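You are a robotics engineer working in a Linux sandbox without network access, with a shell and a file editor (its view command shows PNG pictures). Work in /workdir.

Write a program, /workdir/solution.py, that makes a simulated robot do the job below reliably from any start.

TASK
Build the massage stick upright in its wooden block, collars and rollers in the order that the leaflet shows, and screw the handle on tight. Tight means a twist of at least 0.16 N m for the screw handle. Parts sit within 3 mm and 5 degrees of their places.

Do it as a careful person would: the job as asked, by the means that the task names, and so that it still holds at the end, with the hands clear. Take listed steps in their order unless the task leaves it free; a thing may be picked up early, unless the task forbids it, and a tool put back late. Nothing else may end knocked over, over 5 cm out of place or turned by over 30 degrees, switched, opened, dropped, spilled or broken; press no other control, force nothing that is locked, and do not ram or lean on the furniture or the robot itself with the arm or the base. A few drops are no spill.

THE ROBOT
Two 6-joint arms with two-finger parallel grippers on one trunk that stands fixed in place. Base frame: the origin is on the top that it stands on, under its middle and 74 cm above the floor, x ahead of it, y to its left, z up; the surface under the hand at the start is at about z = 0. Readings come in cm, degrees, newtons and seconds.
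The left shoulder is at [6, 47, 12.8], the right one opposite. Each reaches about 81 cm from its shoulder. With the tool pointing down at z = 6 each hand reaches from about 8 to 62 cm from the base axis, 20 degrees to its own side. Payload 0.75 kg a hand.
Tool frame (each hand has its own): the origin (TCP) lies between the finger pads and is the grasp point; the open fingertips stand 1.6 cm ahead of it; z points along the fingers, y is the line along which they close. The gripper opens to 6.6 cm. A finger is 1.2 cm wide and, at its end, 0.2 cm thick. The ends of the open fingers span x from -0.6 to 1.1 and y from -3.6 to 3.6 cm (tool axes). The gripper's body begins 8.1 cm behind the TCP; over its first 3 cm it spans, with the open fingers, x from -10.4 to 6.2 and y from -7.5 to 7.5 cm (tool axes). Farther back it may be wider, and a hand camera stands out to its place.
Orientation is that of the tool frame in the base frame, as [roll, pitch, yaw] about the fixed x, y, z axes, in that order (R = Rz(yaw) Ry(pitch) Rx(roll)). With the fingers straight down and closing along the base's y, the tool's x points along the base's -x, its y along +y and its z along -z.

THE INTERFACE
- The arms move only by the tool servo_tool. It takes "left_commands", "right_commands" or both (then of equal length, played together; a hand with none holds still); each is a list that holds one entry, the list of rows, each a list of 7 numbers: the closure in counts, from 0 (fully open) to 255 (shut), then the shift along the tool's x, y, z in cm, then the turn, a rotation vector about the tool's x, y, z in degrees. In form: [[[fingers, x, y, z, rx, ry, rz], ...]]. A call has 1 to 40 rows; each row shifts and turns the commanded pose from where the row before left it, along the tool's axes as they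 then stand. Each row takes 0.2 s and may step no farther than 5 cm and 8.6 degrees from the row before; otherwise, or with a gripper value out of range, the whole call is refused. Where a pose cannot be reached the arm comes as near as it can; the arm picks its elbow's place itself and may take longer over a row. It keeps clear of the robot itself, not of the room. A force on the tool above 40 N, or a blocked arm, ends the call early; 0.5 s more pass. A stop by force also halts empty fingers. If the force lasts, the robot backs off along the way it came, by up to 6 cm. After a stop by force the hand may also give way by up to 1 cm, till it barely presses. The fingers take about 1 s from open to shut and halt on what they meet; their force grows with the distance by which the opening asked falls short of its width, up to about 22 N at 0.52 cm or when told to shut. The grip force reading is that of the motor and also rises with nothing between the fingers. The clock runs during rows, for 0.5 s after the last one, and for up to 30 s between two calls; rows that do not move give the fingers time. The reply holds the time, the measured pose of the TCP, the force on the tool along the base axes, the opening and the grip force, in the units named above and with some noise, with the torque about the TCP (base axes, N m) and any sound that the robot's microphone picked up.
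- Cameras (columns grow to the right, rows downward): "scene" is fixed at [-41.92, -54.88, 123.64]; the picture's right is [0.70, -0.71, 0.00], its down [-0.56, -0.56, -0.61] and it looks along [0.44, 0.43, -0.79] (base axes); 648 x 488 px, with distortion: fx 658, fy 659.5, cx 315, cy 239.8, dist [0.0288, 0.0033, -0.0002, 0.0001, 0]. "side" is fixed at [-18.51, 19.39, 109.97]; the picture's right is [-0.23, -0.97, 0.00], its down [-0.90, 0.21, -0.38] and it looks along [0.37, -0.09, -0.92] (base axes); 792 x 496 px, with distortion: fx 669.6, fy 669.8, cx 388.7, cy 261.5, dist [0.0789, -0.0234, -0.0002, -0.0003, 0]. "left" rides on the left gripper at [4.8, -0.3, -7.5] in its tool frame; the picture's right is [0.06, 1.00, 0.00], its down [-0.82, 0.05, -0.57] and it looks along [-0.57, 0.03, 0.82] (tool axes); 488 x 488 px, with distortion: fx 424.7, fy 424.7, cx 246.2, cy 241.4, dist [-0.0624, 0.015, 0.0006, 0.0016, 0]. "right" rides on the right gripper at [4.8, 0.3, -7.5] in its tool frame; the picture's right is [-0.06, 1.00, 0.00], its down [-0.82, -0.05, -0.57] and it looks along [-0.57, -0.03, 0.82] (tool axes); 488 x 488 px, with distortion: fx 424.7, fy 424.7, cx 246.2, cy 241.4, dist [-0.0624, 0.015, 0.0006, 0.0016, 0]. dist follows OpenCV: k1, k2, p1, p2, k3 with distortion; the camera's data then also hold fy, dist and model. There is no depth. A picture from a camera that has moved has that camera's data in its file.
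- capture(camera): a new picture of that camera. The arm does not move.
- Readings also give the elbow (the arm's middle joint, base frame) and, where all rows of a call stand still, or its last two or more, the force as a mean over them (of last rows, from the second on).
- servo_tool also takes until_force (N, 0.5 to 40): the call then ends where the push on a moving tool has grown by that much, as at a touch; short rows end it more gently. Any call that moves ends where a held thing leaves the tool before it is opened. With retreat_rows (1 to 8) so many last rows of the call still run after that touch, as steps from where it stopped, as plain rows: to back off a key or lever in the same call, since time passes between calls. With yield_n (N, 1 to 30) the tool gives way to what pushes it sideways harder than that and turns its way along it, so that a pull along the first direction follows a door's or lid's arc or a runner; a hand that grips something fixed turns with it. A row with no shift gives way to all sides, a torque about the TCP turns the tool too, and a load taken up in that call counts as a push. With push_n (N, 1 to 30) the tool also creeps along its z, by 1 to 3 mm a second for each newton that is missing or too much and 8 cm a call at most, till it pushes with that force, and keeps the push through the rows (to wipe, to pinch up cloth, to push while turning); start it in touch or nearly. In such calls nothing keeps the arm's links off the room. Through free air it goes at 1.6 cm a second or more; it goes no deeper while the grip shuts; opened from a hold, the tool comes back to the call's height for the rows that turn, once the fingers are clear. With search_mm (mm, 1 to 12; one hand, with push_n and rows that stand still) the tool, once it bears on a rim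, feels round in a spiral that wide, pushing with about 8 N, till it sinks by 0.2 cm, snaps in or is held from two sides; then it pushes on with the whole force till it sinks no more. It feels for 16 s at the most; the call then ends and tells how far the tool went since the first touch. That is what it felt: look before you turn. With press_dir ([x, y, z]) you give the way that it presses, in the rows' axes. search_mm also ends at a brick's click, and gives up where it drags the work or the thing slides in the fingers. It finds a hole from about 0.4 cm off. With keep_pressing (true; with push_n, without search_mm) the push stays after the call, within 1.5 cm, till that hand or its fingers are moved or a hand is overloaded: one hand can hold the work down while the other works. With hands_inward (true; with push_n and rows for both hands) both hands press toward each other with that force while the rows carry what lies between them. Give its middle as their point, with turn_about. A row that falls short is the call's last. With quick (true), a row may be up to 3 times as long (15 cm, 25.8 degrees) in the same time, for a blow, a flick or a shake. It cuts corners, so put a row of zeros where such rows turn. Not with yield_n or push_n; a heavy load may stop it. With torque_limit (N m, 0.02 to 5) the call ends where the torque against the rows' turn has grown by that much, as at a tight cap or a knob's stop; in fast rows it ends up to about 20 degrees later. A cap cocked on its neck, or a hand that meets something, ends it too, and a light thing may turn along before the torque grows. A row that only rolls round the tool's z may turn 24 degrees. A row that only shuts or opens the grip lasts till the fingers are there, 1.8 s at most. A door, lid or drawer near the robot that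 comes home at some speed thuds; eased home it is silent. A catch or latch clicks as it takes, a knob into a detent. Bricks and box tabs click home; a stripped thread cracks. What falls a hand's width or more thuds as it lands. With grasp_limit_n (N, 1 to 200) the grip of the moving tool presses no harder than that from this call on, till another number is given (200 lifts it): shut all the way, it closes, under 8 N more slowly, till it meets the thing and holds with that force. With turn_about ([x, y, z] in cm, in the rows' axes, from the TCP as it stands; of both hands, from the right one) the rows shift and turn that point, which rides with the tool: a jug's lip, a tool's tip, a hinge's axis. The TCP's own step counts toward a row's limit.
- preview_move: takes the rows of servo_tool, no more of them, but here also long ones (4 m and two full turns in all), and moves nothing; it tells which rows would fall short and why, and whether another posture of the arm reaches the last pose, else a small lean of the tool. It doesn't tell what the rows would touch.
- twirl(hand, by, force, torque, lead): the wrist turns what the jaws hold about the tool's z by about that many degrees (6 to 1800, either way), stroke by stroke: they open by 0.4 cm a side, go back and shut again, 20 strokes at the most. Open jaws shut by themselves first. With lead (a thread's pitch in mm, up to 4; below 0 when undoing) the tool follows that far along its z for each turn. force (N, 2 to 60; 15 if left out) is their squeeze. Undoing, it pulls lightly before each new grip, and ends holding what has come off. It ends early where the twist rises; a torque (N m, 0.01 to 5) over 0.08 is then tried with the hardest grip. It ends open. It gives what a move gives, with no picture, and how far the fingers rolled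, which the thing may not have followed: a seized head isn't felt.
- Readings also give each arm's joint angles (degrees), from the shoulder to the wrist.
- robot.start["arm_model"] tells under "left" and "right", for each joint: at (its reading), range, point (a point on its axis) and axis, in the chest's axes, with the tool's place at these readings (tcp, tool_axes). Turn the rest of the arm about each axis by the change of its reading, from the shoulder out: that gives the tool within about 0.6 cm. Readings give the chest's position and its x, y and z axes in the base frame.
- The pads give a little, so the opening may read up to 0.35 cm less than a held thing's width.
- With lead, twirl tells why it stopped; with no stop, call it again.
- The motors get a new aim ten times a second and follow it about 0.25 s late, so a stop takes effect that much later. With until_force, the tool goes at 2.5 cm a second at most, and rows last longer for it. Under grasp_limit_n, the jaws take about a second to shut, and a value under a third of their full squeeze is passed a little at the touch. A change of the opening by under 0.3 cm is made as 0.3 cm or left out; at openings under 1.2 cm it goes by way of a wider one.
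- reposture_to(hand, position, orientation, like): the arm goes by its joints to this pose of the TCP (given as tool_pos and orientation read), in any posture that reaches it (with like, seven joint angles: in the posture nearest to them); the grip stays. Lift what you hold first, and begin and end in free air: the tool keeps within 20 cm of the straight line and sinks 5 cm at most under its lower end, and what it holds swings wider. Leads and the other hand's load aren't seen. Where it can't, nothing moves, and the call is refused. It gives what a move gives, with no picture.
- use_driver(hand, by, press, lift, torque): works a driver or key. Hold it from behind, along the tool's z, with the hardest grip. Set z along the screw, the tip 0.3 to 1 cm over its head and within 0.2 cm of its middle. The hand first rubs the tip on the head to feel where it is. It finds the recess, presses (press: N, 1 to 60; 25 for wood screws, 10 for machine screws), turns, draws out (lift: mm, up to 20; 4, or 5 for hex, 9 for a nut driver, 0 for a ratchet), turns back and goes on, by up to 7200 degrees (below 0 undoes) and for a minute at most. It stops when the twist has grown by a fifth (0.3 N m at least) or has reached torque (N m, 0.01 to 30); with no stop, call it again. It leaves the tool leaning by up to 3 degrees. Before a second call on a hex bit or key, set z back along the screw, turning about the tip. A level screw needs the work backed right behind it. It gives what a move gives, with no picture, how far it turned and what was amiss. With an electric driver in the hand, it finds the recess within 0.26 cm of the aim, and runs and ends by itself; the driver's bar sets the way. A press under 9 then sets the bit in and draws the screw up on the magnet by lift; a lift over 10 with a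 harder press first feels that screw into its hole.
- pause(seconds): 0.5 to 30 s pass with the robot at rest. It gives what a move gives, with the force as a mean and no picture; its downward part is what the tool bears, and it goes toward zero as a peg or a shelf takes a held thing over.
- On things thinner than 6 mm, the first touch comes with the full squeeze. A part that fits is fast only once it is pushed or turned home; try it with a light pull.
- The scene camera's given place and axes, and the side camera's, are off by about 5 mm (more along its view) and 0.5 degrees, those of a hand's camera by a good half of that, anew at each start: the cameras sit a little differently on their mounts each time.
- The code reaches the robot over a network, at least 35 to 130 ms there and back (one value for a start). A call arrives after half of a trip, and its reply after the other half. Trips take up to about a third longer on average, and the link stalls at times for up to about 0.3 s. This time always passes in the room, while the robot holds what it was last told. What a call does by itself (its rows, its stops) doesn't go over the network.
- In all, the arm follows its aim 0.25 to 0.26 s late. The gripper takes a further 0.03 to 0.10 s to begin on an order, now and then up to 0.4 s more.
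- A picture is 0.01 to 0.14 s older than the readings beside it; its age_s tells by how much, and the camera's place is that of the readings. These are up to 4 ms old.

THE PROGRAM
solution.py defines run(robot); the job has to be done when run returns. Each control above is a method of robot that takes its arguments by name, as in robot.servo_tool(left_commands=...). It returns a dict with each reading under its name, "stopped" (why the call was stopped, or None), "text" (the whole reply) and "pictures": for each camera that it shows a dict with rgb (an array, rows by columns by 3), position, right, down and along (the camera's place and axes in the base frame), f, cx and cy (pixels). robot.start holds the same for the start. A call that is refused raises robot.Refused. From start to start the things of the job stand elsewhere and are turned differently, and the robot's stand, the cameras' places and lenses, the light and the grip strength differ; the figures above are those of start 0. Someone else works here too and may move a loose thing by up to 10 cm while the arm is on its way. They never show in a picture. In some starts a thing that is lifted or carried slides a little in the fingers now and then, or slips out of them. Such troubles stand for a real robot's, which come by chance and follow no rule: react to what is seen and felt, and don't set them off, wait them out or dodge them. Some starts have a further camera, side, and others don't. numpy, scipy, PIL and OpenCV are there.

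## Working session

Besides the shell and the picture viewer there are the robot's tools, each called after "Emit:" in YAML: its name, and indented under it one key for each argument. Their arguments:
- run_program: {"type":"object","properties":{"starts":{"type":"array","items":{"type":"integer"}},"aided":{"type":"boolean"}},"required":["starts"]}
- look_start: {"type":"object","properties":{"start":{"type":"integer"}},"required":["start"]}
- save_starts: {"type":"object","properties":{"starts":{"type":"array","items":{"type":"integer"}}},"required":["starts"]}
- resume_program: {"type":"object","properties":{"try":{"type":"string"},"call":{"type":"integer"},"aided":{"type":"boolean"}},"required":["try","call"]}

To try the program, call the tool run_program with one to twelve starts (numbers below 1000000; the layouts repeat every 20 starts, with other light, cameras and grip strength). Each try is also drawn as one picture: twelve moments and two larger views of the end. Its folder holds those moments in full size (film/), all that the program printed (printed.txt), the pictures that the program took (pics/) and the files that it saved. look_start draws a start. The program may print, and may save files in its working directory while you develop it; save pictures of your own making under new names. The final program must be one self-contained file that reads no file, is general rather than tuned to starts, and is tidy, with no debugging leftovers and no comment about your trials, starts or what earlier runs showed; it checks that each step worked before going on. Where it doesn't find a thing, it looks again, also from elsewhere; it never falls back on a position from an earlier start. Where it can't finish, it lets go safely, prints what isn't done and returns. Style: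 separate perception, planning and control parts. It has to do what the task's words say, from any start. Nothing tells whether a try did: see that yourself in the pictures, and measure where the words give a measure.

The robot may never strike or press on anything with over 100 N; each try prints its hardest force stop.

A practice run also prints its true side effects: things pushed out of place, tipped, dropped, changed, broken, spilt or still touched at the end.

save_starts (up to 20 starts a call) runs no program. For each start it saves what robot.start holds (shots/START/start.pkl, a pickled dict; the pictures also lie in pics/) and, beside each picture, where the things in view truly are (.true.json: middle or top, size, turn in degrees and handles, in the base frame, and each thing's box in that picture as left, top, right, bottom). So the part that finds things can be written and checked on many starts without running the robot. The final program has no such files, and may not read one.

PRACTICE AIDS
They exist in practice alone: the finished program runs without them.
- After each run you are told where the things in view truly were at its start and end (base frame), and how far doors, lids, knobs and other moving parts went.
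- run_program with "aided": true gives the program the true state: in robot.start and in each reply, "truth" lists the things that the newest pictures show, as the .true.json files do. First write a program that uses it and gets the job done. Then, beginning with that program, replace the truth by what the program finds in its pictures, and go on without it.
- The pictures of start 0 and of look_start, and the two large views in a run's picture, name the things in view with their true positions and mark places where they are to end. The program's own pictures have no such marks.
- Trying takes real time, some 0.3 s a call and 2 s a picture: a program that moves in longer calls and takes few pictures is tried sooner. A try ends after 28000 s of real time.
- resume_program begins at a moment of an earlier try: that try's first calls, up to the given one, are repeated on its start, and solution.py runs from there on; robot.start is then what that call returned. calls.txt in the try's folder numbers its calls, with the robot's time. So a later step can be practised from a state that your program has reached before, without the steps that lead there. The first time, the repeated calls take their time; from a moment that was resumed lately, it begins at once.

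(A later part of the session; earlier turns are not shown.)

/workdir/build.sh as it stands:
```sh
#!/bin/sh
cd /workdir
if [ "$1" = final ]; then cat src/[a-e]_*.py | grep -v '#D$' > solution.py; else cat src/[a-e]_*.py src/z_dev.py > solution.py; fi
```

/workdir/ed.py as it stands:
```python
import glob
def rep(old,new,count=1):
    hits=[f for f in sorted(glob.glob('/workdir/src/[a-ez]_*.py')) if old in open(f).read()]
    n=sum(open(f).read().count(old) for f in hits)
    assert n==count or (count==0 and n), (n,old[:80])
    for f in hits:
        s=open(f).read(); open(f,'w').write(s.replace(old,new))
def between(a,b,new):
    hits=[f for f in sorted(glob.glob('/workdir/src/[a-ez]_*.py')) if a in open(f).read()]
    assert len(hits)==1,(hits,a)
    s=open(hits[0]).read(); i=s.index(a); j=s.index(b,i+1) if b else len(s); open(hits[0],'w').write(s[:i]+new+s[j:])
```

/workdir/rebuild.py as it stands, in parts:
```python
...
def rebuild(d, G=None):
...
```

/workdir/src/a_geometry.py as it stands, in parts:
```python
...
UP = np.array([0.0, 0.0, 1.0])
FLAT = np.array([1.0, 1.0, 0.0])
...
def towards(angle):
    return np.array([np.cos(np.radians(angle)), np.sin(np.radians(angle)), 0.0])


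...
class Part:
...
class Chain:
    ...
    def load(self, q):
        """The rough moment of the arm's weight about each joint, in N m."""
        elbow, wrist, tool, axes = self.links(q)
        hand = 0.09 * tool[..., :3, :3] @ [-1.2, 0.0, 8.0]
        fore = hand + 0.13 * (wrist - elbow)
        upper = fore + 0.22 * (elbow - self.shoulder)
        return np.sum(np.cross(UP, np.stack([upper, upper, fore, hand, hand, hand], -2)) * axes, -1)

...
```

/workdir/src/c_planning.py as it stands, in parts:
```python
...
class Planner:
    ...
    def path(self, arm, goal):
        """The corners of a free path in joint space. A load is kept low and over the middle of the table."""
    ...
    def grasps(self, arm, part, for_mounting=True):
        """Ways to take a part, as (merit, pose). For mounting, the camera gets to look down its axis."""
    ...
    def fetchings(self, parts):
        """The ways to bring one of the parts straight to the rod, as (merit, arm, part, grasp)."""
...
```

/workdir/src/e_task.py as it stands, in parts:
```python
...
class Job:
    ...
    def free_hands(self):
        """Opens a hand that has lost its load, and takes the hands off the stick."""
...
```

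```bash
cd /workdir && cat > tmp/h5.py <<'EOF'
import sys; sys.path.insert(0,'/workdir')
from rebuild import *
np.set_printoptions(suppress=True,precision=1,linewidth=200)
G,j,rest=rebuild('027_start65'); globals().update({k:G[k] for k in 'Part towards UP FLAT distance norm'.split()})
print([(p.kind,p.sure) for p in j.scene.parts])
sc=j.scene; sc.stack='collar knobbly smooth ribbed ribbed smooth knobbly collar'.split()
def test(p):
    sc.parts=[p]; d=len(j.planner.fetchings([p])); r=sum(len(j.planner.grasps(a,p,False)) for a in j.arms) if d<3 else -1
    return f'{d}/{r}'
for yaw in (-20,-10,0,10): print('dropped',yaw,test(Part('handle',np.array([8.5,-35.1,1.65]),towards(yaw))), test(Part('handle',np.array([9.3,-35.1,1.65]),towards(yaw))))
sh=j.arms[1].chain.shoulder*FLAT
for a in range(0,131,20):
    print('base',a,[test(Part('handle',sh+r*towards(a)+1.65*UP,towards(a+t))) for r,t in ((11.2,90),(11.2,-90),(12.3,90),(12.3,-90),(15,0),(15,180))],
      [test(Part(k,sh+r*towards(a)+h*UP,UP)) for k,r,h in (('collar',11.3,.5),('collar',12.2,.5),('smooth',11.8,1.2),('smooth',12.7,1.2))],flush=True)
for a in range(-120,1,30):
    print('trunk',a,[test(Part('handle',r*towards(a)+1.65*UP,towards(a+t))) for r,t in ((6.2,90),(6.2,-90),(9.5,0),(9.5,180))],
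      [test(Part(k,r*towards(a)+h*UP,UP)) for k,r,h in (('collar',6.2,.5),('smooth',6.8,1.2))],flush=True)
EOF
OMP_NUM_THREADS=1 timeout 570 python3 tmp/h5.py
```

```text
[('ribbed', True), ('collar', True), ('smooth', True), ('knobbly', True), ('ribbed', True), ('handle', True), ('collar', True), ('smooth', True), ('knobbly', True)]
dropped -20 5/-1 6/-1
dropped -10 6/-1 6/-1
dropped 0 6/-1 6/-1
dropped 10 6/-1 6/-1
base 0 ['4/-1', '4/-1', '6/-1', '6/-1', '11/-1', '0/329'] ['1/180', '5/-1', '1/191', '5/-1']
base 20 ['4/-1', '4/-1', '6/-1', '6/-1', '11/-1', '0/329'] ['1/180', '5/-1', '1/191', '5/-1']
base 40 ['4/-1', '4/-1', '6/-1', '6/-1', '11/-1', '0/329'] ['1/180', '5/-1', '1/191', '5/-1']
base 60 ['4/-1', '4/-1', '6/-1', '6/-1', '11/-1', '0/329'] ['1/180', '5/-1', '1/191', '5/-1']
base 80 ['4/-1', '4/-1', '6/-1', '6/-1', '11/-1', '0/329'] ['1/180', '5/-1', '1/191', '5/-1']
base 100 ['4/-1', '4/-1', '6/-1', '6/-1', '11/-1', '0/326'] ['1/177', '5/-1', '1/188', '5/-1']
base 120 ['2/164', '4/-1', '5/-1', '6/-1', '11/-1', '0/318'] ['1/157', '5/-1', '1/168', '5/-1']
trunk -120 ['0/0', '0/0', '6/-1', '0/242'] ['5/-1', '5/-1']
trunk -90 ['0/0', '0/0', '12/-1', '0/224'] ['2/70', '2/70']
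trunk -60 ['0/0', '0/0', '11/-1', '0/253'] ['4/-1', '4/-1']
trunk -30 ['0/0', '0/0', '15/-1', '0/307'] ['5/-1', '5/-1']
trunk 0 ['0/0', '0/0', '7/-1', '0/211'] ['2/56', '2/56']
```

```bash
cd /workdir && cat > tmp/e4.py <<'EOF'
import sys; sys.path.insert(0,'/workdir')
from ed import rep, between
rep('''                    raise
                with suppress(Setback):
                    self.free_hands()
''','''                    raise
                print(f"Trying again: {setback}.")
                with suppress(Setback):
                    self.free_hands()
''')
rep('''(str(a[0]).strip()[:3].isupper() and a[0] != 'ON' and''','''(str(a[0]).strip()[:3].isupper() and a[0] not in ('ON', 'SETBACK', 'STOPPED', 'STROKE', 'ORDER') and''')
EOF
python3 tmp/e4.py && ./build.sh final && python3 tmp/unused.py && ./build.sh && rm -rf runs/027_start66/pics/{1,2,3}[0-9][0-9][0-9]_*
```

```text
UNDEFINED ask {'refusal'}
UNDEFINED build {'setback'}
UNDEFINED run {'setback'}
1852 lines; longest 120
```

Emit:
run_program:
  starts: [66,69,70,71,72,73]
  aided: true

```text
start 66: the program ran to its end; ended at 953 s after 667 calls; force stops 0; side effects: none; picture: runs/032_start66/film.png
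truly, at the start (base frame, cm): end collar middle [9.3, -15.8, 0.5], turned 76.0 degrees; knobbly roller middle [19.3, 32.3, 1.2], turned -70.0 degrees; smooth roller middle [17.7, -3.4, 1.2], turned -2.0 degrees; ribbed roller middle [12.7, 31.1, 1.2], turned -175.0 degrees; ribbed roller middle [22.7, -31.8, 1.2], turned -177.0 degrees; smooth roller middle [-0.9, 31.4, 1.2], turned -53.0 degrees; knobbly roller middle [9.5, -25.3, 1.2], turned 11.0 degrees; end collar middle [1.2, 8.6, 0.5], turned -157.0 degrees; screw handle middle [10.9, -9.7, 1.7], turned -2.0 degrees; leaflet middle [38.8, 27.8, 13.3], turned -95.0 degrees
truly, at the end (base frame, cm): end collar middle [13.5, 10.0, 26.1], turned 45.0 degrees; knobbly roller middle [13.5, 10.0, 12.4], turned -150.0 degrees; smooth roller middle [13.5, 10.0, 22.0], turned 50.0 degrees; ribbed roller middle [13.5, 10.0, 17.2], turned -87.0 degrees; ribbed roller middle [13.5, 10.0, 19.6], turned 48.0 degrees; smooth roller middle [13.5, 10.0, 14.8], turned -135.0 degrees; knobbly roller middle [13.5, 10.0, 24.4], turned -120.0 degrees; end collar middle [13.4, 10.0, 10.7], turned -161.0 degrees; screw handle middle [13.5, 10.0, 31.5], turned -65.0 degrees; leaflet middle [38.8, 27.8, 13.3], turned -95.0 degrees; handled rod middle [13.5, 10.0, 14.6], turned -102.0 degrees; wooden block middle [13.5, 10.0, 2.3], turned -90.0 degrees
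[382]    GAP 0.85 [13.54 10.26 27.2 ] [([13.4, 10.0, 32.2], -52.0, 0)]
[659] TURNED 2158.20 True
[665] GAP 0.13 [([13.5, 10.0, 31.5], -65.0, 0)] [([13.5, 10.0, 14.6], -102.0, 0)]
Built: collar, knobbly, smooth, ribbed, ribbed, smooth, knobbly, collar, handle. The handle is tight, at 0.30 N m.
[667] END real 2067.38 cpu 72.90

start 69: the program ran to its end; ended at 982 s after 683 calls; force stops 0; side effects: none; picture: runs/032_start69/film.png
truly, at the start (base frame, cm): end collar middle [7.2, 28.8, 0.5], turned 150.0 degrees; knobbly roller middle [-1.2, 30.5, 1.2], turned 170.0 degrees; smooth roller middle [22.9, -17.3, 1.2], turned 119.0 degrees; ribbed roller middle [18.9, 27.1, 1.2], turned 3.0 degrees; ribbed roller middle [25.4, 8.3, 1.2], turned -136.0 degrees; smooth roller middle [0.1, 23.5, 1.2], turned 141.0 degrees; knobbly roller middle [12.7, -8.1, 1.2], turned 58.0 degrees; end collar middle [9.8, 22.3, 0.5], turned -39.0 degrees; screw handle middle [24.3, -29.0, 1.7], turned 6.0 degrees; handled rod middle [13.5, 10.0, 14.6], turned -90.0 degrees; wooden block middle [13.5, 10.0, 2.3], turned -90.0 degrees; leaflet middle [47.1, 27.4, 13.3], turned -98.0 degrees
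truly, at the end (base frame, cm): end collar middle [13.4, 10.0, 10.7], turned -145.0 degrees; knobbly roller middle [13.5, 10.0, 12.4], turned -95.0 degrees; smooth roller middle [13.4, 10.0, 22.0], turned 2.0 degrees; ribbed roller middle [13.4, 9.9, 17.2], turned -153.0 degrees; ribbed roller middle [13.4, 9.9, 19.6], turned -88.0 degrees; smooth roller middle [13.5, 10.0, 14.8], turned 81.0 degrees; knobbly roller middle [13.5, 10.0, 24.4], turned -55.0 degrees; end collar middle [13.5, 10.0, 26.1], turned -29.0 degrees; screw handle middle [13.4, 10.0, 31.5], turned -60.0 degrees; leaflet middle [47.1, 27.4, 13.3], turned -98.0 degrees; handled rod middle [13.4, 10.0, 14.6], turned -110.0 degrees; wooden block middle [13.5, 10.0, 2.3], turned -90.0 degrees
Trying again: the smooth is no longer where it was.
[129]   AGAIN smooth[-3.32 17.38  1.2 ][0. 0. 1.]q1.00
[131]   AGAIN smooth[-3.32 17.38  1.2 ][0. 0. 1.]q1.00
[396]    GAP 0.83 [12.94 10.12 27.29] [([13.5, 9.9, 32.2], -40.0, 0)]
[675] TURNED 2161.50 True
[681] GAP 0.13 [([13.4, 10.0, 31.5], -60.0, 0)] [([13.4, 10.0, 14.6], -110.0, 0)]
Built: collar, knobbly, smooth, ribbed, ribbed, smooth, knobbly, collar, handle. The handle is tight, at 0.35 N m.
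[683] END real 2431.97 cpu 77.14

start 70: the program ran to its end; ended at 942 s after 691 calls; force stops 0; side effects: none; picture: runs/032_start70/film.png
truly, at the start (base frame, cm): end collar middle [18.8, -33.3, 0.5], turned 89.0 degrees; knobbly roller middle [5.6, 22.5, 1.2], turned -121.0 degrees; smooth roller middle [24.1, 8.6, 1.2], turned 16.0 degrees; ribbed roller middle [8.7, 30.4, 1.2], turned 60.0 degrees; ribbed roller middle [15.7, 16.6, 1.2], turned -144.0 degrees; smooth roller middle [20.9, 29.1, 1.2], turned -16.0 degrees; knobbly roller middle [11.1, -27.7, 1.2], turned -9.0 degrees; end collar middle [-1.6, 29.6, 0.5], turned -175.0 degrees; screw handle middle [22.9, -24.4, 1.7], turned -32.0 degrees; leaflet middle [43.4, 27.0, 13.3], turned -94.0 degrees
truly, at the end (base frame, cm): end collar middle [13.5, 0.0, 26.1], turned 63.0 degrees; knobbly roller middle [13.5, 0.1, 12.4], turned 171.0 degrees; smooth roller middle [13.5, 0.1, 22.0], turned 7.0 degrees; ribbed roller middle [13.5, 0.1, 17.2], turned -51.0 degrees; ribbed roller middle [13.5, 0.0, 19.6], turned 146.0 degrees; smooth roller middle [13.5, 0.1, 14.8], turned -166.0 degrees; knobbly roller middle [13.5, 0.1, 24.4], turned 46.0 degrees; end collar middle [13.5, 0.1, 10.7], turned 103.0 degrees; screw handle middle [13.5, 0.1, 31.5], turned -129.0 degrees; leaflet middle [43.4, 27.0, 13.3], turned -94.0 degrees
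[383]    GAP 0.85 [13.37 -0.03 27.43] [([13.5, 0.0, 32.2], -115.0, 0)]
[683] TURNED 2162.55 True
[689] GAP 0.18 [([13.5, 0.1, 31.5], -129.0, 0)] [([13.5, 0.1, 14.6], -103.0, 0)]
Built: collar, knobbly, smooth, ribbed, ribbed, smooth, knobbly, collar, handle. The handle is tight, at 0.31 N m.
[691] END real 2016.62 cpu 64.81

start 71: the program ran to its end; ended at 4021 s after 2146 calls; force stops 0; side effects: ms knobbly1 on the floor; picture: runs/032_start71/film.png
truly, at the start (base frame, cm): end collar middle [16.4, -18.2, 0.5], turned 73.0 degrees; knobbly roller middle [17.8, 37.0, 1.2], turned 78.0 degrees; smooth roller middle [6.7, -30.3, 1.2], turned 110.0 degrees; ribbed roller middle [-1.0, 23.4, 1.2], turned 64.0 degrees; ribbed roller middle [3.4, -16.3, 1.2], turned -109.0 degrees; smooth roller middle [22.3, -5.3, 1.2], turned -63.0 degrees; knobbly roller middle [26.2, -22.2, 1.2], turned 107.0 degrees; end collar middle [12.9, 26.5, 0.5], turned -26.0 degrees; screw handle middle [12.4, -8.7, 1.7], turned -95.0 degrees; leaflet middle [41.2, 36.2, 13.3], turned -86.0 degrees
truly, at the end (base frame, cm): end collar middle [13.5, 10.0, 10.7], turned -3.0 degrees; knobbly roller middle [-49.0, 21.8, -71.9], turned -41.0 degrees; smooth roller middle [13.5, 10.0, 14.8], turned -144.0 degrees; ribbed roller middle [13.6, 10.0, 19.6], turned -171.0 degrees; ribbed roller middle [13.5, 10.0, 17.2], turned -33.0 degrees; smooth roller middle [13.5, 10.0, 22.0], turned -17.0 degrees; knobbly roller middle [13.5, 10.1, 12.4], turned -94.0 degrees; end collar middle [16.0, 18.6, 0.5], turned 52.0 degrees; screw handle middle [12.4, -8.7, 1.7], turned -95.0 degrees; leaflet middle [41.2, 36.2, 13.3], turned -86.0 degrees
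GAIN ribbed[-3.59 17.79  1.2 ][0. 0. 1.]q1.00
Trying again: the left arm was stopped: stopped in row 10 (left hand): the held thing left the tool; the commanded pose is now the measured one.
[209]   AGAIN handle[11.93 -8.    4.55][0. 0. 1.]q0.72
[211]   AGAIN handle[11.93 -8.    4.55][0. 0. 1.]q0.72
[213]   AGAIN handle[11.93 -8.    4.55][0. 0. 1.]q0.72
[215]   AGAIN handle[11.93 -8.    4.55][0. 0. 1.]q0.72
[215]   FORGOT handle[11.93 -8.    4.55][0. 0. 1.]q0.72
[217]   AGAIN ribbed[ 7.14 34.03  1.2 ][0. 0. 1.]q0.91
Trying again: the left arm was stopped: stopped in row 16 (left hand): the held thing left the tool; the commanded pose is now the measured one.
Trying again: no knobbly is in sight and in reach.
Trying again: no knobbly is in sight and in reach.
Trying again: no knobbly is in sight and in reach.
Trying again: no knobbly is in sight and in reach.
Trying again: no knobbly is in sight and in reach.
Trying again: no knobbly is in sight and in reach.
Trying again: no knobbly is in sight and in reach.
[1343]   AGAIN collar[ -9.74 -39.27   1.51][-1.    0.   -0.03]q0.48
[1345]   AGAIN collar[ -9.74 -39.27   1.51][-1.    0.   -0.03]q0.48
[1345]   FORGOT collar[ -9.74 -39.27   1.51][-1.    0.   -0.03]q0.48
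Trying again: no knobbly is in sight and in reach.
[1504]   AGAIN collar[-19.46 -74.01   1.36][-0.05 -0.71  0.71]q0.48
[1507]   AGAIN collar[-19.46 -74.01   1.36][-0.05 -0.71  0.71]q0.48
[1509]   AGAIN collar[-19.46 -74.01   1.36][-0.05 -0.71  0.71]q0.48
[1511]   AGAIN collar[-19.46 -74.01   1.36][-0.05 -0.71  0.71]q0.48
[1511]   FORGOT collar[-19.46 -74.01   1.36][-0.05 -0.71  0.71]q0.48
Trying again: no knobbly is in sight and in reach.
[1539]   AGAIN collar[16.24 18.27  0.5 ][0. 0. 1.]q0.94
[1650]   AGAIN collar[ 32.14 -65.8    1.53][ 0.9  -0.01  0.43]q0.49
Trying again: no knobbly is in sight and in reach.
Trying again: there is no free way for the arm.
Trying again: there is no free way for the arm.
Trying again: there is no free way for the arm.
Trying again: there is no free way for the arm.
[2103]   AGAIN handle[ 11.98 -11.89   4.55][0. 0. 1.]q0.97
[2105]   AGAIN handle[ 11.98 -11.89   4.55][0. 0. 1.]q0.97
[2107]   AGAIN handle[ 11.98 -11.89   4.55][0. 0. 1.]q0.97
[2109]   AGAIN handle[ 11.98 -11.89   4.55][0. 0. 1.]q0.97
[2109]   FORGOT handle[ 11.98 -11.89   4.55][0. 0. 1.]q0.97
Not done: there is no free way for the arm. On the rod: collar, knobbly, smooth, ribbed, ribbed, smooth. The handle is not tight.
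[2146] END real 3106.25 cpu 917.91

start 72: the program ran to its end; ended at 879 s after 587 calls; force stops 0; side effects: none; picture: runs/032_start72/film.png
truly, at the start (base frame, cm): end collar middle [27.6, -23.5, 0.5], turned -129.0 degrees; knobbly roller middle [10.6, 24.2, 1.2], turned 25.0 degrees; smooth roller middle [13.5, -32.6, 1.2], turned 156.0 degrees; ribbed roller middle [-2.3, 24.9, 1.2], turned -156.0 degrees; ribbed roller middle [36.7, -12.0, 1.2], turned -124.0 degrees; smooth roller middle [20.9, 13.5, 1.2], turned 44.0 degrees; knobbly roller middle [24.3, -14.6, 1.2], turned -152.0 degrees; end collar middle [7.0, 14.2, 0.5], turned 135.0 degrees; screw handle middle [3.9, -21.9, 1.7], turned 168.0 degrees; leaflet middle [43.9, 17.6, 13.3], turned -73.0 degrees
truly, at the end (base frame, cm): end collar middle [13.4, 0.2, 10.7], turned 157.0 degrees; knobbly roller middle [13.4, 0.2, 24.4], turned 125.0 degrees; smooth roller middle [13.4, 0.3, 14.8], turned 53.0 degrees; ribbed roller middle [13.3, 0.2, 17.2], turned 20.0 degrees; ribbed roller middle [13.4, 0.2, 19.6], turned -110.0 degrees; smooth roller middle [13.4, 0.3, 22.0], turned 68.0 degrees; knobbly roller middle [13.4, 0.3, 12.4], turned 97.0 degrees; end collar middle [13.3, 0.3, 26.1], turned 176.0 degrees; screw handle middle [13.4, 0.3, 31.5], turned -53.0 degrees; leaflet middle [43.9, 17.6, 13.3], turned -73.0 degrees
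Trying again: the smooth is no longer where it was.
[237]   AGAIN smooth[13.93 13.4   1.2 ][0. 0. 1.]q1.00
[386]    GAP 0.83 [13.51  0.17 27.24] [([13.4, -0.1, 32.2], -44.0, 0)]
[579] TURNED 2173.51 True
[585] GAP 0.10 [([13.4, 0.3, 31.5], -53.0, 0)] [([13.4, 0.3, 14.6], -98.0, 0)]
Built: collar, knobbly, smooth, ribbed, ribbed, smooth, knobbly, collar, handle. The handle is tight, at 0.29 N m.
[587] END real 1847.31 cpu 66.42

start 73: the program ran to its end; ended at 978 s after 686 calls; force stops 0; side effects: none; picture: runs/032_start73/film.png
truly, at the start (base frame, cm): end collar middle [13.6, -18.3, 0.5], turned 158.0 degrees; knobbly roller middle [28.1, 13.8, 1.2], turned 59.0 degrees; smooth roller middle [24.1, -30.8, 1.2], turned 150.0 degrees; ribbed roller middle [16.0, 29.2, 1.2], turned 145.0 degrees; ribbed roller middle [26.8, 1.7, 1.2], turned -139.0 degrees; smooth roller middle [26.6, 29.0, 1.2], turned -5.0 degrees; knobbly roller middle [24.5, -12.3, 1.2], turned -149.0 degrees; end collar middle [-1.5, 17.1, 0.5], turned -125.0 degrees; screw handle middle [13.4, -5.6, 1.7], turned -176.0 degrees; leaflet middle [46.6, 27.4, 13.3], turned -82.0 degrees
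truly, at the end (base frame, cm): end collar middle [13.6, 10.1, 26.1], turned -19.0 degrees; knobbly roller middle [13.6, 10.1, 12.4], turned -83.0 degrees; smooth roller middle [13.6, 10.1, 22.0], turned 14.0 degrees; ribbed roller middle [13.6, 10.1, 17.2], turned -130.0 degrees; ribbed roller middle [13.6, 10.1, 19.6], turned -146.0 degrees; smooth roller middle [13.6, 10.1, 14.8], turned -115.0 degrees; knobbly roller middle [13.6, 10.1, 24.4], turned -161.0 degrees; end collar middle [13.6, 10.1, 10.7], turned 174.0 degrees; screw handle middle [13.6, 10.1, 31.5], turned -48.0 degrees; leaflet middle [46.6, 27.4, 13.3], turned -82.0 degrees; handled rod middle [13.6, 10.1, 14.6], turned -109.0 degrees; wooden block middle [13.5, 10.0, 2.3], turned -90.0 degrees
Trying again: the smooth is no longer where it was.
[128]   AGAIN smooth[24.71 36.29  1.2 ][0. 0. 1.]q1.00
Trying again: there is no free way for the arm.
[363]   AGAIN handle[13.83 -5.47  1.65][-1.   -0.03  0.  ]q0.92
[403]    GAP 0.90 [13.87  9.85 27.48] [([13.4, 9.8, 32.2], -29.0, 0)]
[678] TURNED 2187.24 True
[684] GAP 0.23 [([13.6, 10.1, 31.5], -48.0, 0)] [([13.6, 10.1, 14.6], -109.0, 0)]
Built: collar, knobbly, smooth, ribbed, ribbed, smooth, knobbly, collar, handle. The handle is tight, at 0.29 N m.
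[686] END real 2425.60 cpu 75.96
```

```bash
cd /workdir && grep -n "left the tool" runs/032_start71/log.txt | cut -c1-150; n=$(grep -n "STOPPED.*row 16" runs/032_start71/log.txt | cut -d: -f1); sed -n "$((n-22)),$((n+8))p" runs/032_start71/log.txt | cut -c1-220; cat > tmp/h6.py <<'EOF'
import sys,pickle; sys.path.insert(0,'/workdir')
import numpy as np
from scipy.spatial.transform import Rotation as R
np.set_printoptions(suppress=True,precision=1,linewidth=200)
for d in sys.argv[1:]:
    f=open(d+'/rec.pkl','rb'); prev=pickle.load(f); n=0; show=0
    while n<700:
        try: name,kw,o=pickle.load(f)
        except EOFError: break
        n+=1
        if o.get('stopped') and 'left the tool' in o['stopped']:
            side='left' if 'left_commands' in kw else 'right'; rows=kw[side+'_commands'][0]
            p=np.array(prev[side+'_tool_pos']); M=R.from_euler('xyz',prev[side+'_orientation'],True).as_matrix(); print(d,n,o['stopped'][:40],'end',o[side+'_tool_pos'],[l for l in o['text'].split('\n') if 'heard' in l])
            for k,r in enumerate(rows):
                p=p+M@r[1:4]; M=M@R.from_rotvec(r[4:],True).as_matrix(); print('   ',k+1,p,'tilt',round(np.degrees(np.arctan2(M[2,0],-M[2,2]))),'lean',round(np.degrees(np.arcsin(M[2,1]))))
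            show=2
        if show and o.get('truth'): show-=1; print(n,[(t['name'],t['centre']) for t in o['truth']])
        if name=='servo_tool': prev=o
EOF
python3 tmp/h6.py runs/032_start71
```

```text
148:[66] STOPPED stopped in row 19 (left hand): the held thing left the tool; the commanded pose is now the measured one
150:[67] SETBACK the left arm was stopped: stopped in row 19 (left hand): the held thing left the tool; the commanded pose is now the measured one
305:[207] STOPPED stopped in row 10 (left hand): the held thing left the tool; the commanded pose is now the measured one
306:[208] SETBACK the left arm was stopped: stopped in row 10 (left hand): the held thing left the tool; the commanded pose is now the measured one
449:[341] STOPPED stopped in row 16 (left hand): the held thing left the tool; the commanded pose is now the measured one
451:[342] SETBACK the left arm was stopped: stopped in row 16 (left hand): the held thing left the tool; the commanded pose is now the measured one
[321]       creep [-0.01  0.04 -0.  ] 0.68 lag 0.01 [ 1.6 -3.   1.7]
[322]       creep [-0.06  0.02  0.  ] 0.15 lag 0 [ 1.3 -3.   2. ]
[323]       creep [-0.08  0.03  0.  ] -0.07 lag 0 [ 1. -4.  1.]
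[325] calib 114 size [2.18 1.   1.71 0.91] xy med/90 [0.08 0.2 ] range% 0.65
[325]     [-1.22  0.03 -0.16  1.07 -1.26  0.39  0.   -0.04  0.11 -0.24 -0.36  0.   -0.36 -0.05  0.04 -0.04  0.18  0.01]
[325]     [-0.6   0.19  0.28 -1.35  1.99 -0.8   0.    0.04  0.05  0.11 -0.12 -0.   -0.11 -0.08 -0.14  0.02  0.18  0.32]
[326]     travel left [ 3.72 21.48 33.88] [-104.  -11.   81.   12.  101.  -47.] miss [ 0.33  0.14 -0.45]
[327]     on stack 0.58 [ 0.12  0.1  -0.03] True False
[327] ON smooth
[328]     admits [18.71 36.7   1.61] [ 0.44  0.   -0.9 ] every row is in reach
[328]   fetch left knobbly[18.36 37.11  1.2 ][0. 0. 1.]q0.86 6.62
[329]     travel left [21.24 33.68  9.7 ] [-44.   6. 115.   3.  85.   5.] miss [-0.34 -0.17 -0.57]
[330]     pick knobbly[18.17 36.8   1.36][0. 0. 1.]q1.00 [-0.22 -0.29  0.  ]
[331]       settle [-0.12  0.04  0.02] [-0.02 -0.49  0.39 -0.14 -0.25  0.03]
[332]     pick knobbly[18.24 36.8   1.29][0. 0. 1.]q1.00 [ 0.09 -0.01  0.  ]
[333]       creep [ 0.08  0.03 -0.01] 2.30 lag 0.00 [ 0.8 -0.1  1.2]
[334]       creep [-0.06  0.03  0.03] 1.55 lag 0 [0.4 0.3 1. ]
[335]       creep [-0.02  0.05  0.03] 0.92 lag 0.07 [ 0.6 -0.8  1.8]
[336]       creep [0.01 0.04 0.01] 0.24 lag 0.09 [0.6 0.8 0.9]
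[337]       creep [0.01 0.04 0.01] 0.03 lag 0.16 [ 0.3 -2.   9.1]
[338]     grip 3.98
[340]     load knobbly[0.38 0.01 0.46][ 0.44  0.   -0.9 ]q1.00 was [ 0.29 -0.    0.6 ] err[ 0.47 -0.23  0.15] tilt 1
[341] STOPPED stopped in row 16 (left hand): the held thing left the tool; the commanded pose is now the measured one
[341] TEXT heard: thud
[342] SETBACK the left arm was stopped: stopped in row 16 (left hand): the held thing left the tool; the commanded pose is now the measured one
[344] TEXT heard: thud, thud
[344]     travel left [32.75 42.22 26.24] [-10.  -5.  89.   0.  96. 113.] miss [ 0.25 -0.15  0.34]
[345]   search [23.56 26.16  1.  ] 221 ['handle', 'collar']
[346]     travel left [35.83 43.57 26.24] [ -7.   0.  84.   0.  96. 107.] miss [ 0.12  0.06 -0.04]
[347]   search [29.56 26.16  1.  ] 185 ['handle', 'collar']
[348]     travel left [32.71 50.39 26.24] [  7.  -5.  90.   0.  96. 111.] miss [-0.57  0.02 -0.07]
runs/032_start71 66 stopped in row 19 (left hand): the held  end [14.93, 18.72, 34.27] ['heard: thud']
    1 [13.7 26.2  7.3] tilt 27 lean 3
    2 [14.  25.5  7.5] tilt 26 lean 5
    3 [14.3 24.9  7.7] tilt 24 lean 7
    4 [14.6 24.2  8. ] tilt 22 lean 8
    5 [14.9 23.6  8.2] tilt 20 lean 10
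    6 [15.2 22.9  8.5] tilt 19 lean 11
    7 [15.5 22.3  8.8] tilt 17 lean 11
    8 [15.8 21.6  9.1] tilt 15 lean 12
    9 [16.  21.   9.4] tilt 13 lean 12
    10 [16.4 19.9 11.9] tilt 14 lean 10
    11 [16.6 19.  14.5] tilt 15 lean 9
    12 [16.8 18.3 17.3] tilt 17 lean 7
    13 [16.8 17.9 20.1] tilt 18 lean 6
    14 [16.7 17.7 23. ] tilt 20 lean 5
    15 [16.5 17.7 25.9] tilt 22 lean 4
    16 [16.1 17.9 28.8] tilt 24 lean 3
    17 [15.7 18.4 31.6] tilt 26 lean 2
    18 [15.  19.1 34.4] tilt 28 lean 2
    19 [14.  16.8 34.3] tilt 33 lean 2
    20 [13.1 14.5 34.2] tilt 39 lean 2
    21 [12.2 12.3 34.3] tilt 45 lean 2
    22 [11.4 10.2 34.4] tilt 50 lean 1
    23 [10.7  8.2 34.6] tilt 56 lean 1
66 [('end collar', [16.4, -18.2, 0.5]), ('knobbly roller', [17.8, 37.0, 1.2]), ('smooth roller', [6.7, -30.3, 1.2]), ('ribbed roller', [-1.0, 23.4, 1.2]), ('ribbed roller', [3.4, -16.3, 1.2]), ('smooth roller', [22.3, -5.3, 1.2]), ('knobbly roller', [26.2, -22.2, 1.2]), ('end collar', [15.9, 18.6, 0.5]), ('screw handle', [12.4, -8.7, 1.7]), ('handled rod', [13.5, 10.0, 14.6]), ('wooden block', [13.5, 10.0, 2.3]), ('leaflet', [41.2, 36.2, 13.3])]
67 [('end collar', [16.4, -18.2, 0.5]), ('knobbly roller', [17.8, 37.0, 1.2]), ('smooth roller', [6.7, -30.3, 1.2]), ('ribbed roller', [-1.0, 23.4, 1.2]), ('ribbed roller', [3.4, -16.3, 1.2]), ('smooth roller', [22.3, -5.3, 1.2]), ('knobbly roller', [26.2, -22.2, 1.2]), ('end collar', [16.0, 18.6, 0.5]), ('screw handle', [12.4, -8.7, 1.7]), ('handled rod', [13.5, 10.0, 14.6]), ('wooden block', [13.5, 10.0, 2.3]), ('leaflet', [41.2, 36.2, 13.3])]
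runs/032_start71 207 stopped in row 10 (left hand): the held  end [10.77, 27.07, 12.83] []
    1 [-0.7 19.8  7.2] tilt 28 lean -1
    2 [ 1.6 21.3  7.7] tilt 28 lean -1
    3 [ 3.6 23.1  8.1] tilt 28 lean -1
    4 [ 5.3 25.   8.4] tilt 28 lean -1
    5 [ 6.8 27.1  8.6] tilt 29 lean -1
    6 [ 7.9 29.2  8.6] tilt 29 lean -1
    7 [ 8.7 31.4  8.6] tilt 29 lean -1
    8 [ 9.7 29.5 10.2] tilt 26 lean -1
    9 [10.6 27.7 12. ] tilt 23 lean 1
    10 [11.6 26.  13.9] tilt 21 lean 2
    11 [12.5 24.5 16.1] tilt 19 lean 4
    12 [13.3 23.2 18.3] tilt 18 lean 7
    13 [14.2 22.2 20.8] tilt 17 lean 9
    14 [15.  21.3 23.3] tilt 17 lean 12
    15 [15.7 20.6 26. ] tilt 17 lean 15
    16 [16.4 20.2 28.8] tilt 18 lean 17
    17 [17.1 20.1 31.6] tilt 20 lean 20
    18 [17.5 19.  31.7] tilt 24 lean 20
    19 [17.8 17.9 32. ] tilt 28 lean 19
    20 [18.  16.7 32.2] tilt 32 lean 18
    21 [18.1 15.5 32.5] tilt 37 lean 16
    22 [18.2 14.3 32.7] tilt 40 lean 14
    23 [18.2 13.1 33. ] tilt 44 lean 11
    24 [18.  11.8 33.3] tilt 48 lean 7
    25 [17.8 10.5 33.6] tilt 51 lean 4
    26 [17.5  9.3 33.9] tilt 54 lean -1
207 [('end collar', [13.5, 10.0, 10.7]), ('knobbly roller', [17.8, 37.0, 1.2]), ('smooth roller', [13.6, 10.0, 14.8]), ('ribbed roller', [6.8, 34.1, 1.2]), ('ribbed roller', [3.4, -16.3, 1.2]), ('smooth roller', [22.3, -5.3, 1.2]), ('knobbly roller', [13.6, 10.0, 12.4]), ('end collar', [16.0, 18.6, 0.5]), ('screw handle', [12.4, -8.7, 1.7]), ('handled rod', [13.5, 10.0, 14.6]), ('wooden block', [13.5, 10.0, 2.3]), ('leaflet', [41.2, 36.2, 13.3])]
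208 [('end collar', [13.5, 10.0, 10.7]), ('knobbly roller', [17.8, 37.0, 1.2]), ('smooth roller', [13.6, 10.0, 14.8]), ('ribbed roller', [6.8, 34.1, 1.2]), ('ribbed roller', [3.4, -16.3, 1.2]), ('smooth roller', [22.3, -5.3, 1.2]), ('knobbly roller', [13.6, 10.0, 12.4]), ('end collar', [16.0, 18.6, 0.5]), ('screw handle', [12.4, -8.7, 1.7]), ('handled rod', [13.5, 10.0, 14.6]), ('wooden block', [13.5, 10.0, 2.3]), ('leaflet', [41.2, 36.2, 13.3])]
runs/032_start71 341 stopped in row 16 (left hand): the held  end [22.78, 23.88, 21.21] ['heard: thud']
    1 [17.9 37.5  7.3] tilt 27 lean 1
    2 [18.2 37.6  7.6] tilt 25 lean 2
    3 [18.5 37.6  7.9] tilt 24 lean 3
    4 [18.9 37.6  8.3] tilt 22 lean 5
    5 [19.2 37.5  8.7] tilt 22 lean 7
    6 [19.6 37.3  9.1] tilt 21 lean 9
    7 [20.  37.   9.6] tilt 21 lean 11
    8 [20.3 36.6 10.1] tilt 21 lean 13
    9 [20.6 36.2 10.6] tilt 22 lean 15
    10 [20.8 35.7 11.2] tilt 23 lean 17
    11 [21.6 33.5 13. ] tilt 26 lean 17
    12 [22.2 31.3 14.8] tilt 28 lean 17
    13 [22.6 29.1 16.5] tilt 30 lean 17
    14 [22.8 26.8 18.3] tilt 33 lean 16
    15 [22.8 24.6 20.1] tilt 35 lean 15
    16 [22.7 22.4 21.9] tilt 38 lean 14
    17 [22.5 20.3 23.7] tilt 40 lean 12
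    18 [22.  18.3 25.5] tilt 43 lean 11
    19 [21.4 16.3 27.2] tilt 45 lean 9
    20 [20.7 14.4 29. ] tilt 48 lean 7
    21 [19.8 12.6 30.7] tilt 50 lean 4
    22 [18.8 10.9 32.4] tilt 52 lean 2
    23 [17.7  9.4 34. ] tilt 54 lean -1
341 [('end collar', [13.5, 10.0, 10.7]), ('knobbly roller', [30.8, 4.7, 2.1]), ('smooth roller', [13.5, 10.0, 14.8]), ('ribbed roller', [13.6, 10.0, 19.6]), ('ribbed roller', [13.5, 10.0, 17.2]), ('smooth roller', [13.5, 10.0, 22.0]), ('knobbly roller', [13.5, 10.1, 12.4]), ('end collar', [16.0, 18.6, 0.5]), ('screw handle', [12.4, -8.7, 1.7]), ('handled rod', [13.5, 10.0, 14.6]), ('wooden block', [13.5, 10.0, 2.3]), ('leaflet', [41.2, 36.2, 13.3])]
342 [('end collar', [13.5, 10.0, 10.7]), ('knobbly roller', [34.4, -28.3, 2.1]), ('smooth roller', [13.5, 10.0, 14.8]), ('ribbed roller', [13.6, 10.0, 19.6]), ('ribbed roller', [13.5, 10.0, 17.2]), ('smooth roller', [13.5, 10.0, 22.0]), ('knobbly roller', [13.5, 10.1, 12.4]), ('end collar', [16.0, 18.6, 0.5]), ('screw handle', [12.4, -8.7, 1.7]), ('leaflet', [41.2, 36.2, 13.3]), ('handled rod', [13.5, 10.0, 14.6]), ('wooden block', [13.5, 10.0, 2.3])]
```

```bash
cd /workdir && grep -H "STOPPED.*left the tool" runs/*/log.txt | cut -c1-80; grep -H -E "DROPPED|LOST" runs/*/log.txt | cut -c6-200; ls runs/*/log.txt | wc -l
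```

```text
runs/017_start25/log.txt:[130] STOPPED stopped in row 9 (left hand): the held th
runs/017_start27/log.txt:[62] STOPPED stopped in row 5 (right hand): the held th
runs/017_start29/log.txt:[306] STOPPED stopped in row 22 (left hand): the held t
runs/021_start2002/log.txt:[80] STOPPED stopped in row 13 (left hand): the held 
runs/023_start44/log.txt:[321] STOPPED stopped in row 18 (right hand): the held 
runs/023_start46/log.txt:[100] STOPPED stopped in row 15 (left hand): the held t
runs/025_start50/log.txt:[134] STOPPED stopped in row 13 (left hand): the held t
runs/032_start71/log.txt:[66] STOPPED stopped in row 19 (left hand): the held th
runs/032_start71/log.txt:[207] STOPPED stopped in row 10 (left hand): the held t
runs/032_start71/log.txt:[341] STOPPED stopped in row 16 (left hand): the held t
018_start1001/log.txt:[61] DROPPED knobbly [ 2.38  6.79 31.6 ] [([-129.9, 24.5, -71.9], -171.0, 90), ([2.3, -31.0, 1.2], 158.0, 0)]
018_start1005/log.txt:[63] DROPPED knobbly [22.89  7.26 21.81] [([8.2, 28.3, 1.2], -172.0, 180), ([10.3, -25.9, 1.2], 109.0, 0)]
018_start1005/log.txt:[150] DROPPED smooth [17.99  8.14 33.06] [([9.9, -12.3, 1.2], 179.0, 0), ([32.6, -25.7, 2.1], -76.0, 90)]
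018_start1005/log.txt:[294] DROPPED ribbed [ 1.35 11.22 32.07] [([-13.0, -80.5, -71.9], -72.0, 90), ([18.1, -1.8, 1.2], 77.0, 0)]
018_start1006/log.txt:[63] DROPPED knobbly [23.15 14.1  29.3 ] [([27.3, 15.2, 2.1], -93.0, 55), ([9.5, -25.3, 1.2], 11.0, 0)]
018_start1006/log.txt:[298] DROPPED smooth [-4.15 19.41 24.75] [([17.7, -3.4, 1.2], -2.0, 0), ([-36.0, 18.4, -72.8], -171.0, 0)]
021_start1005/log.txt:[107] DROPPED handle [30.35  4.39 14.69] [([33.3, 1.8, 1.7], 57.0, 92)]
021_start2002/log.txt:[65] DROPPED collar [11.84  1.47 34.84] [([15.7, -11.7, 0.5], -46.0, 0), ([23.4, 15.3, 0.5], 61.0, 0)]
021_start2002/log.txt:[142] DROPPED knobbly [10.71  2.9  34.75] [([6.7, 0.6, 2.1], 111.0, 42), ([0.4, -21.2, 1.2], 110.0, 0)]
021_start2002/log.txt:[197] DROPPED smooth [15.77 11.85 31.93] [([12.5, -35.8, 1.2], -161.0, 0), ([26.8, 25.5, 1.2], -115.0, 0)]
021_start2002/log.txt:[257] DROPPED ribbed [26.87  0.97 16.38] [([12.1, 19.0, 1.2], 145.0, 0), ([24.7, -20.1, 6.1], -69.0, 2)]
021_start2002/log.txt:[313] DROPPED ribbed [19.12  7.11 35.  ] [([13.5, 5.0, 17.2], 170.0, 0), ([30.4, 25.1, 1.2], -160.0, 180)]
021_start2002/log.txt:[369] DROPPED smooth [19.07 -8.09 18.02] [([25.6, -10.2, 1.2], 54.0, 180), ([13.5, 5.0, 14.8], 101.0, 0)]
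021_start2015/log.txt:[68] DROPPED collar [24.85  5.46 32.54] [([21.0, -0.8, 0.5], 40.0, 0), ([23.9, -2.0, 0.5], -76.0, 0)]
021_start2015/log.txt:[126] DROPPED knobbly [24.95  2.79 20.69] [([7.7, 23.9, 1.2], 46.0, 0), ([30.9, 18.4, 1.2], -114.0, 0)]
021_start2015/log.txt:[193] DROPPED smooth [13.76  3.25 33.53] [([20.0, 9.9, 1.2], 176.0, 0), ([-1.0, 12.2, 1.2], -44.0, 0)]
021_start2015/log.txt:[249] DROPPED ribbed [16.1   2.02 33.58] [([5.2, 34.2, 1.2], 78.0, 0), ([25.5, 7.5, 1.2], 177.0, 0)]
021_start2015/log.txt:[306] DROPPED ribbed [22.88 11.82 15.07] [([32.2, 7.4, 1.2], -47.0, 180), ([13.5, 0.0, 17.2], 166.0, 0)]
021_start2015/log.txt:[364] DROPPED smooth [13.78 12.11 15.98] [([13.5, 0.0, 14.8], 165.0, 0), ([14.4, 14.2, 1.2], 118.0, 0)]
021_start2015/log.txt:[418] DROPPED knobbly [18.07  9.6  34.48] [([13.6, 0.0, 12.4], 148.0, 0), ([33.1, 3.3, 2.0], -71.0, 146)]
021_start2015/log.txt:[498] DROPPED collar [11.3   1.12 35.47] [([15.2, 10.9, 0.5], -68.0, 180), ([13.4, 0.0, 10.7], -101.0, 0)]
021_start2015/log.txt:[549] DROPPED handle [ 12.38 -12.62  19.65] [([11.8, -21.8, 4.7], 85.0, 0)]
021_start2016/log.txt:[65] DROPPED collar [16.43  9.38 34.66] [([30.4, -3.7, 0.5], 39.0, 0), ([34.2, -21.3, 1.5], -85.0, 90)]
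021_start2016/log.txt:[129] DROPPED knobbly [24.21 10.2  25.55] [([27.8, 10.7, 1.2], 113.0, 0), ([6.5, -18.6, 1.2], -131.0, 0)]
021_start2016/log.txt:[185] DROPPED smooth [24.16  8.49 20.49] [([20.6, -32.5, 1.2], -42.0, 0), ([21.8, 7.9, 1.2], 125.0, 0)]
021_start2016/log.txt:[239] DROPPED ribbed [19.85 13.11 29.05] [([18.4, 44.1, 1.2], -131.0, 0), ([1.2, 17.3, 6.2], -43.0, 2)]
021_start2016/log.txt:[295] DROPPED ribbed [16.76 13.44 33.74] [([20.9, 14.9, 1.9], -59.0, 26), ([13.5, 10.0, 17.2], -60.0, 180)]
021_start2016/log.txt:[375] DROPPED smooth [10.17  8.5  35.22] [([13.5, 10.0, 14.8], -122.0, 0), ([-33.2, -39.4, -72.8], -78.0, 180)]
021_start2016/log.txt:[375] LOST smooth
021_start2016/log.txt:[395] DROPPED knobbly [11.69 13.05 34.75] [([13.5, 10.1, 12.4], 78.0, 0), ([26.4, 41.9, 1.2], 164.0, 0)]
021_start2016/log.txt:[472] DROPPED collar [17.71  0.54 33.39] [([13.5, 10.0, 10.7], 87.0, 0), ([18.2, 57.2, 1.5], 90.0, 90)]
021_start2016/log.txt:[575] DROPPED handle [25.12  2.28 27.93] [([32.1, -2.3, 1.7], 131.0, 92)]
60
```

```bash
cd /workdir && grep -B7 -A5 "no free way" runs/032_start73/log.txt | cut -c1-200; echo; grep -B4 -A2 "no free way" runs/032_start71/log.txt | cut -c1-200 | head -60; grep -c "no free way" runs/*/log.txt | grep -v ':0'; grep -h SETBACK runs/02[2-9]*/log.txt runs/03*/log.txt | sed 's/^\[[0-9]*\] //; s/row [0-9]*//' | cut -c1-90 | sort | uniq -c | sort -rn
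```

```text
[360]     [-0.65  0.36 -0.52  2.94 -0.03  2.5   0.    0.03  0.05 -0.11 -0.13 -0.    0.08 -0.07 -0.28  0.01  0.12  0.1 ]
[360]     [ 2.09  1.13 -0.68 -5.   -2.12 -0.73  0.    0.05  0.01  0.36  0.42 -0.   -0.12 -0.18  0.11  0.03  0.05 -0.09]
[361]     travel right [ 6.51 -2.57 38.81] [109.  -2.  97. -88.  49. -91.] miss [-0.    0.36 -0.94]
[362]     on stack 0.98 [-0.08  0.04 -0.1 ] True True
[362] ON collar
[363]     admits [14.79 -5.44  2.32] [-0.5   0.   -0.87] every row is in reach
[363]   fetch left handle[13.83 -5.47  1.65][-1.   -0.03  0.  ]q0.92 5.22
[363] SETBACK there is no free way for the arm
[363]   AGAIN handle[13.83 -5.47  1.65][-1.   -0.03  0.  ]q0.92
[364]     travel right [ 27.21 -10.41  21.31] [  60.   24.   65.   -0.   91. -103.] miss [-0.02  0.09 -0.17]
[366]     admits [14.45 -5.97  2.82] [-0.46  0.41 -0.79] every row is in reach
[366]   fetch right handle[13.83 -5.47  1.65][-1.   -0.03  0.  ]q0.92 3.76
[367]     travel right [10.06 -9.29  9.94] [101.  12. 113. -48.  48. 136.] miss [-0.12 -0.27  0.11]

[1775]     travel right [ 26.73 -60.75  26.14] [-34.  -9.  93.   0.  96. 143.] miss [ 0.35 -0.18  0.31]
[1776]   search [  8.47 -60.77   1.  ] 2 ['collar', 'handle']
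[1777]     travel right [ 20.73 -60.75  26.14] [-43. -18. 100.   0.  98. 133.] miss [-0.56  0.17 -0.09]
[1778]   search [  2.47 -60.77   1.  ] 1 ['collar', 'handle']
[1778] SETBACK there is no free way for the arm
[1778]   search [53.86 57.98  1.  ] 221 ['collar', 'handle']
[1778]   search [47.86 57.98  1.  ] 220 ['collar', 'handle']
--
[1872]     travel right [ 11.85 -59.17  26.14] [-65. -31. 107.   0. 104. 122.] miss [ 0.09  0.07 -0.03]
[1873]   search [ -6.14 -56.02   1.  ] 2 ['collar', 'handle']
[1874]     travel right [ 23.85 -65.17  26.14] [-46.  -8.  92.   0.  96. 141.] miss [ 0.42 -0.24  0.34]
[1875]   search [  5.86 -62.02   1.  ] 1 ['collar', 'handle']
[1875] SETBACK there is no free way for the arm
[1875]   search [50.28 62.81  1.  ] 215 ['collar', 'handle']
[1875]   search [56.28 62.81  1.  ] 214 ['collar', 'handle']
--
[1958]     travel right [ 19.43 -50.92  26.14] [-17. -30. 107.   0. 103. 140.] miss [-0.16  0.03  0.08]
[1959]   search [  2.28 -57.19   1.  ] 3 ['collar', 'handle']
[1960]     travel right [ 14.54 -57.17  26.14] [-50. -31. 107.   0. 104. 126.] miss [-0.01  0.04 -0.02]
[1961]   search [ -3.72 -57.19   1.  ] 2 ['collar', 'handle']
[1961] SETBACK there is no free way for the arm
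[1961]   search [54.88 57.38  1.  ] 221 ['collar', 'handle']
[1961]   search [48.88 57.38  1.  ] 220 ['collar', 'handle']
--
[2053]     travel right [ -7.16 -59.57  30.87] [-124.  -31.  100.  -12.   94. -150.] miss [ 0.01 -0.3   0.4 ]
[2054]   search [  0.88 -56.62   1.  ] 4 ['collar', 'handle']
[2055]     travel right [-13.68 -56.64  30.87] [-143.  -24.   97.  -12.   91. -149.] miss [-0.05  0.03 -0.09]
[2056]   search [ -5.12 -56.62   1.  ] 1 ['collar', 'handle']
[2056] SETBACK there is no free way for the arm
[2056]   search [49.64 62.55  1.  ] 216 ['collar', 'handle']
[2056]   search [55.64 62.55  1.  ] 215 ['collar', 'handle']
--
[2142]     travel right [ 18.8  -51.19  26.14] [-19. -31. 107.   0. 104. 138.] miss [-0.12  0.05  0.07]
[2143]   search [  1.64 -57.45   1.  ] 3 ['collar', 'handle']
[2144]     travel right [ 13.9  -57.43  26.14] [-53. -31. 108.   0. 104. 123.] miss [-0.02  0.07 -0.01]
[2145]   search [ -4.36 -57.45   1.  ] 2 ['collar', 'handle']
[2145] SETBACK there is no free way for the arm
[2146]     travel right [ 24.27 -36.44  35.7 ] [ 30. -22.  85.  -0. 100.   0.] miss [0.19 0.14 0.44]
[2146] END real 3106.25 cpu 917.91
runs/022_start43/log.txt:1
runs/032_start71/log.txt:5
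runs/032_start73/log.txt:1
     10 SETBACK no knobbly is in sight and in reach
      7 SETBACK there is no free way for the arm
      5 SETBACK the left arm was stopped: stopped in  (left hand): the held thing left the tool; t
      4 SETBACK the smooth is no longer where it was
      3 SETBACK the handle is no longer where it was
      3 SETBACK the handle did not go onto the stud
      2 SETBACK the smooth does not sit well in the fingers
      2 SETBACK the ribbed is no longer where it was
      2 SETBACK the ribbed has swung in the fingers
      2 SETBACK the knobbly has swung in the fingers
      2 SETBACK the collar is not on the rod
      2 SETBACK the collar is no longer where it was
      1 SETBACK the smooth is not on the rod
      1 SETBACK the smooth has swung in the fingers
      1 SETBACK the rod's tip is not in sight
      1 SETBACK the right arm was stopped: stopped in  (right hand): the held thing left the tool;
      1 SETBACK the knobbly is not on the rod
      1 SETBACK the knobbly is no longer where it was
      1 SETBACK the knobbly had to be laid elsewhere
      1 SETBACK the handle has come off
      1 SETBACK the handle had to be laid elsewhere
      1 SETBACK a hand has lost the stick
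```

```bash
cd /workdir && grep "travel left" runs/032_start71/log.txt | tail -2 | cut -c1-200; grep -n "rod's tip\|lost the stick\|did not go onto" runs/02[2-9]*/log.txt | cut -c1-120
```

```text
[1725]     travel left [10.68 29.39 26.24] [-75. -22. 102.   0. 100. 148.] miss [-0.14 -0.13  0.13]
[1727]     travel left [51.92 61.86 31.04] [ 10.  37.  29.  20. 106. 121.] miss [-0.16  0.7   0.47]
runs/022_start40/log.txt:539:[434] SETBACK the handle did not go onto the stud
runs/022_start43/log.txt:463:[382] SETBACK the handle did not go onto the stud
runs/022_start43/log.txt:502:[424] SETBACK a hand has lost the stick
runs/022_start49/log.txt:204:[140] SETBACK the rod's tip is not in sight
runs/022_start57/log.txt:611:[503] SETBACK the handle did not go onto the stud
```

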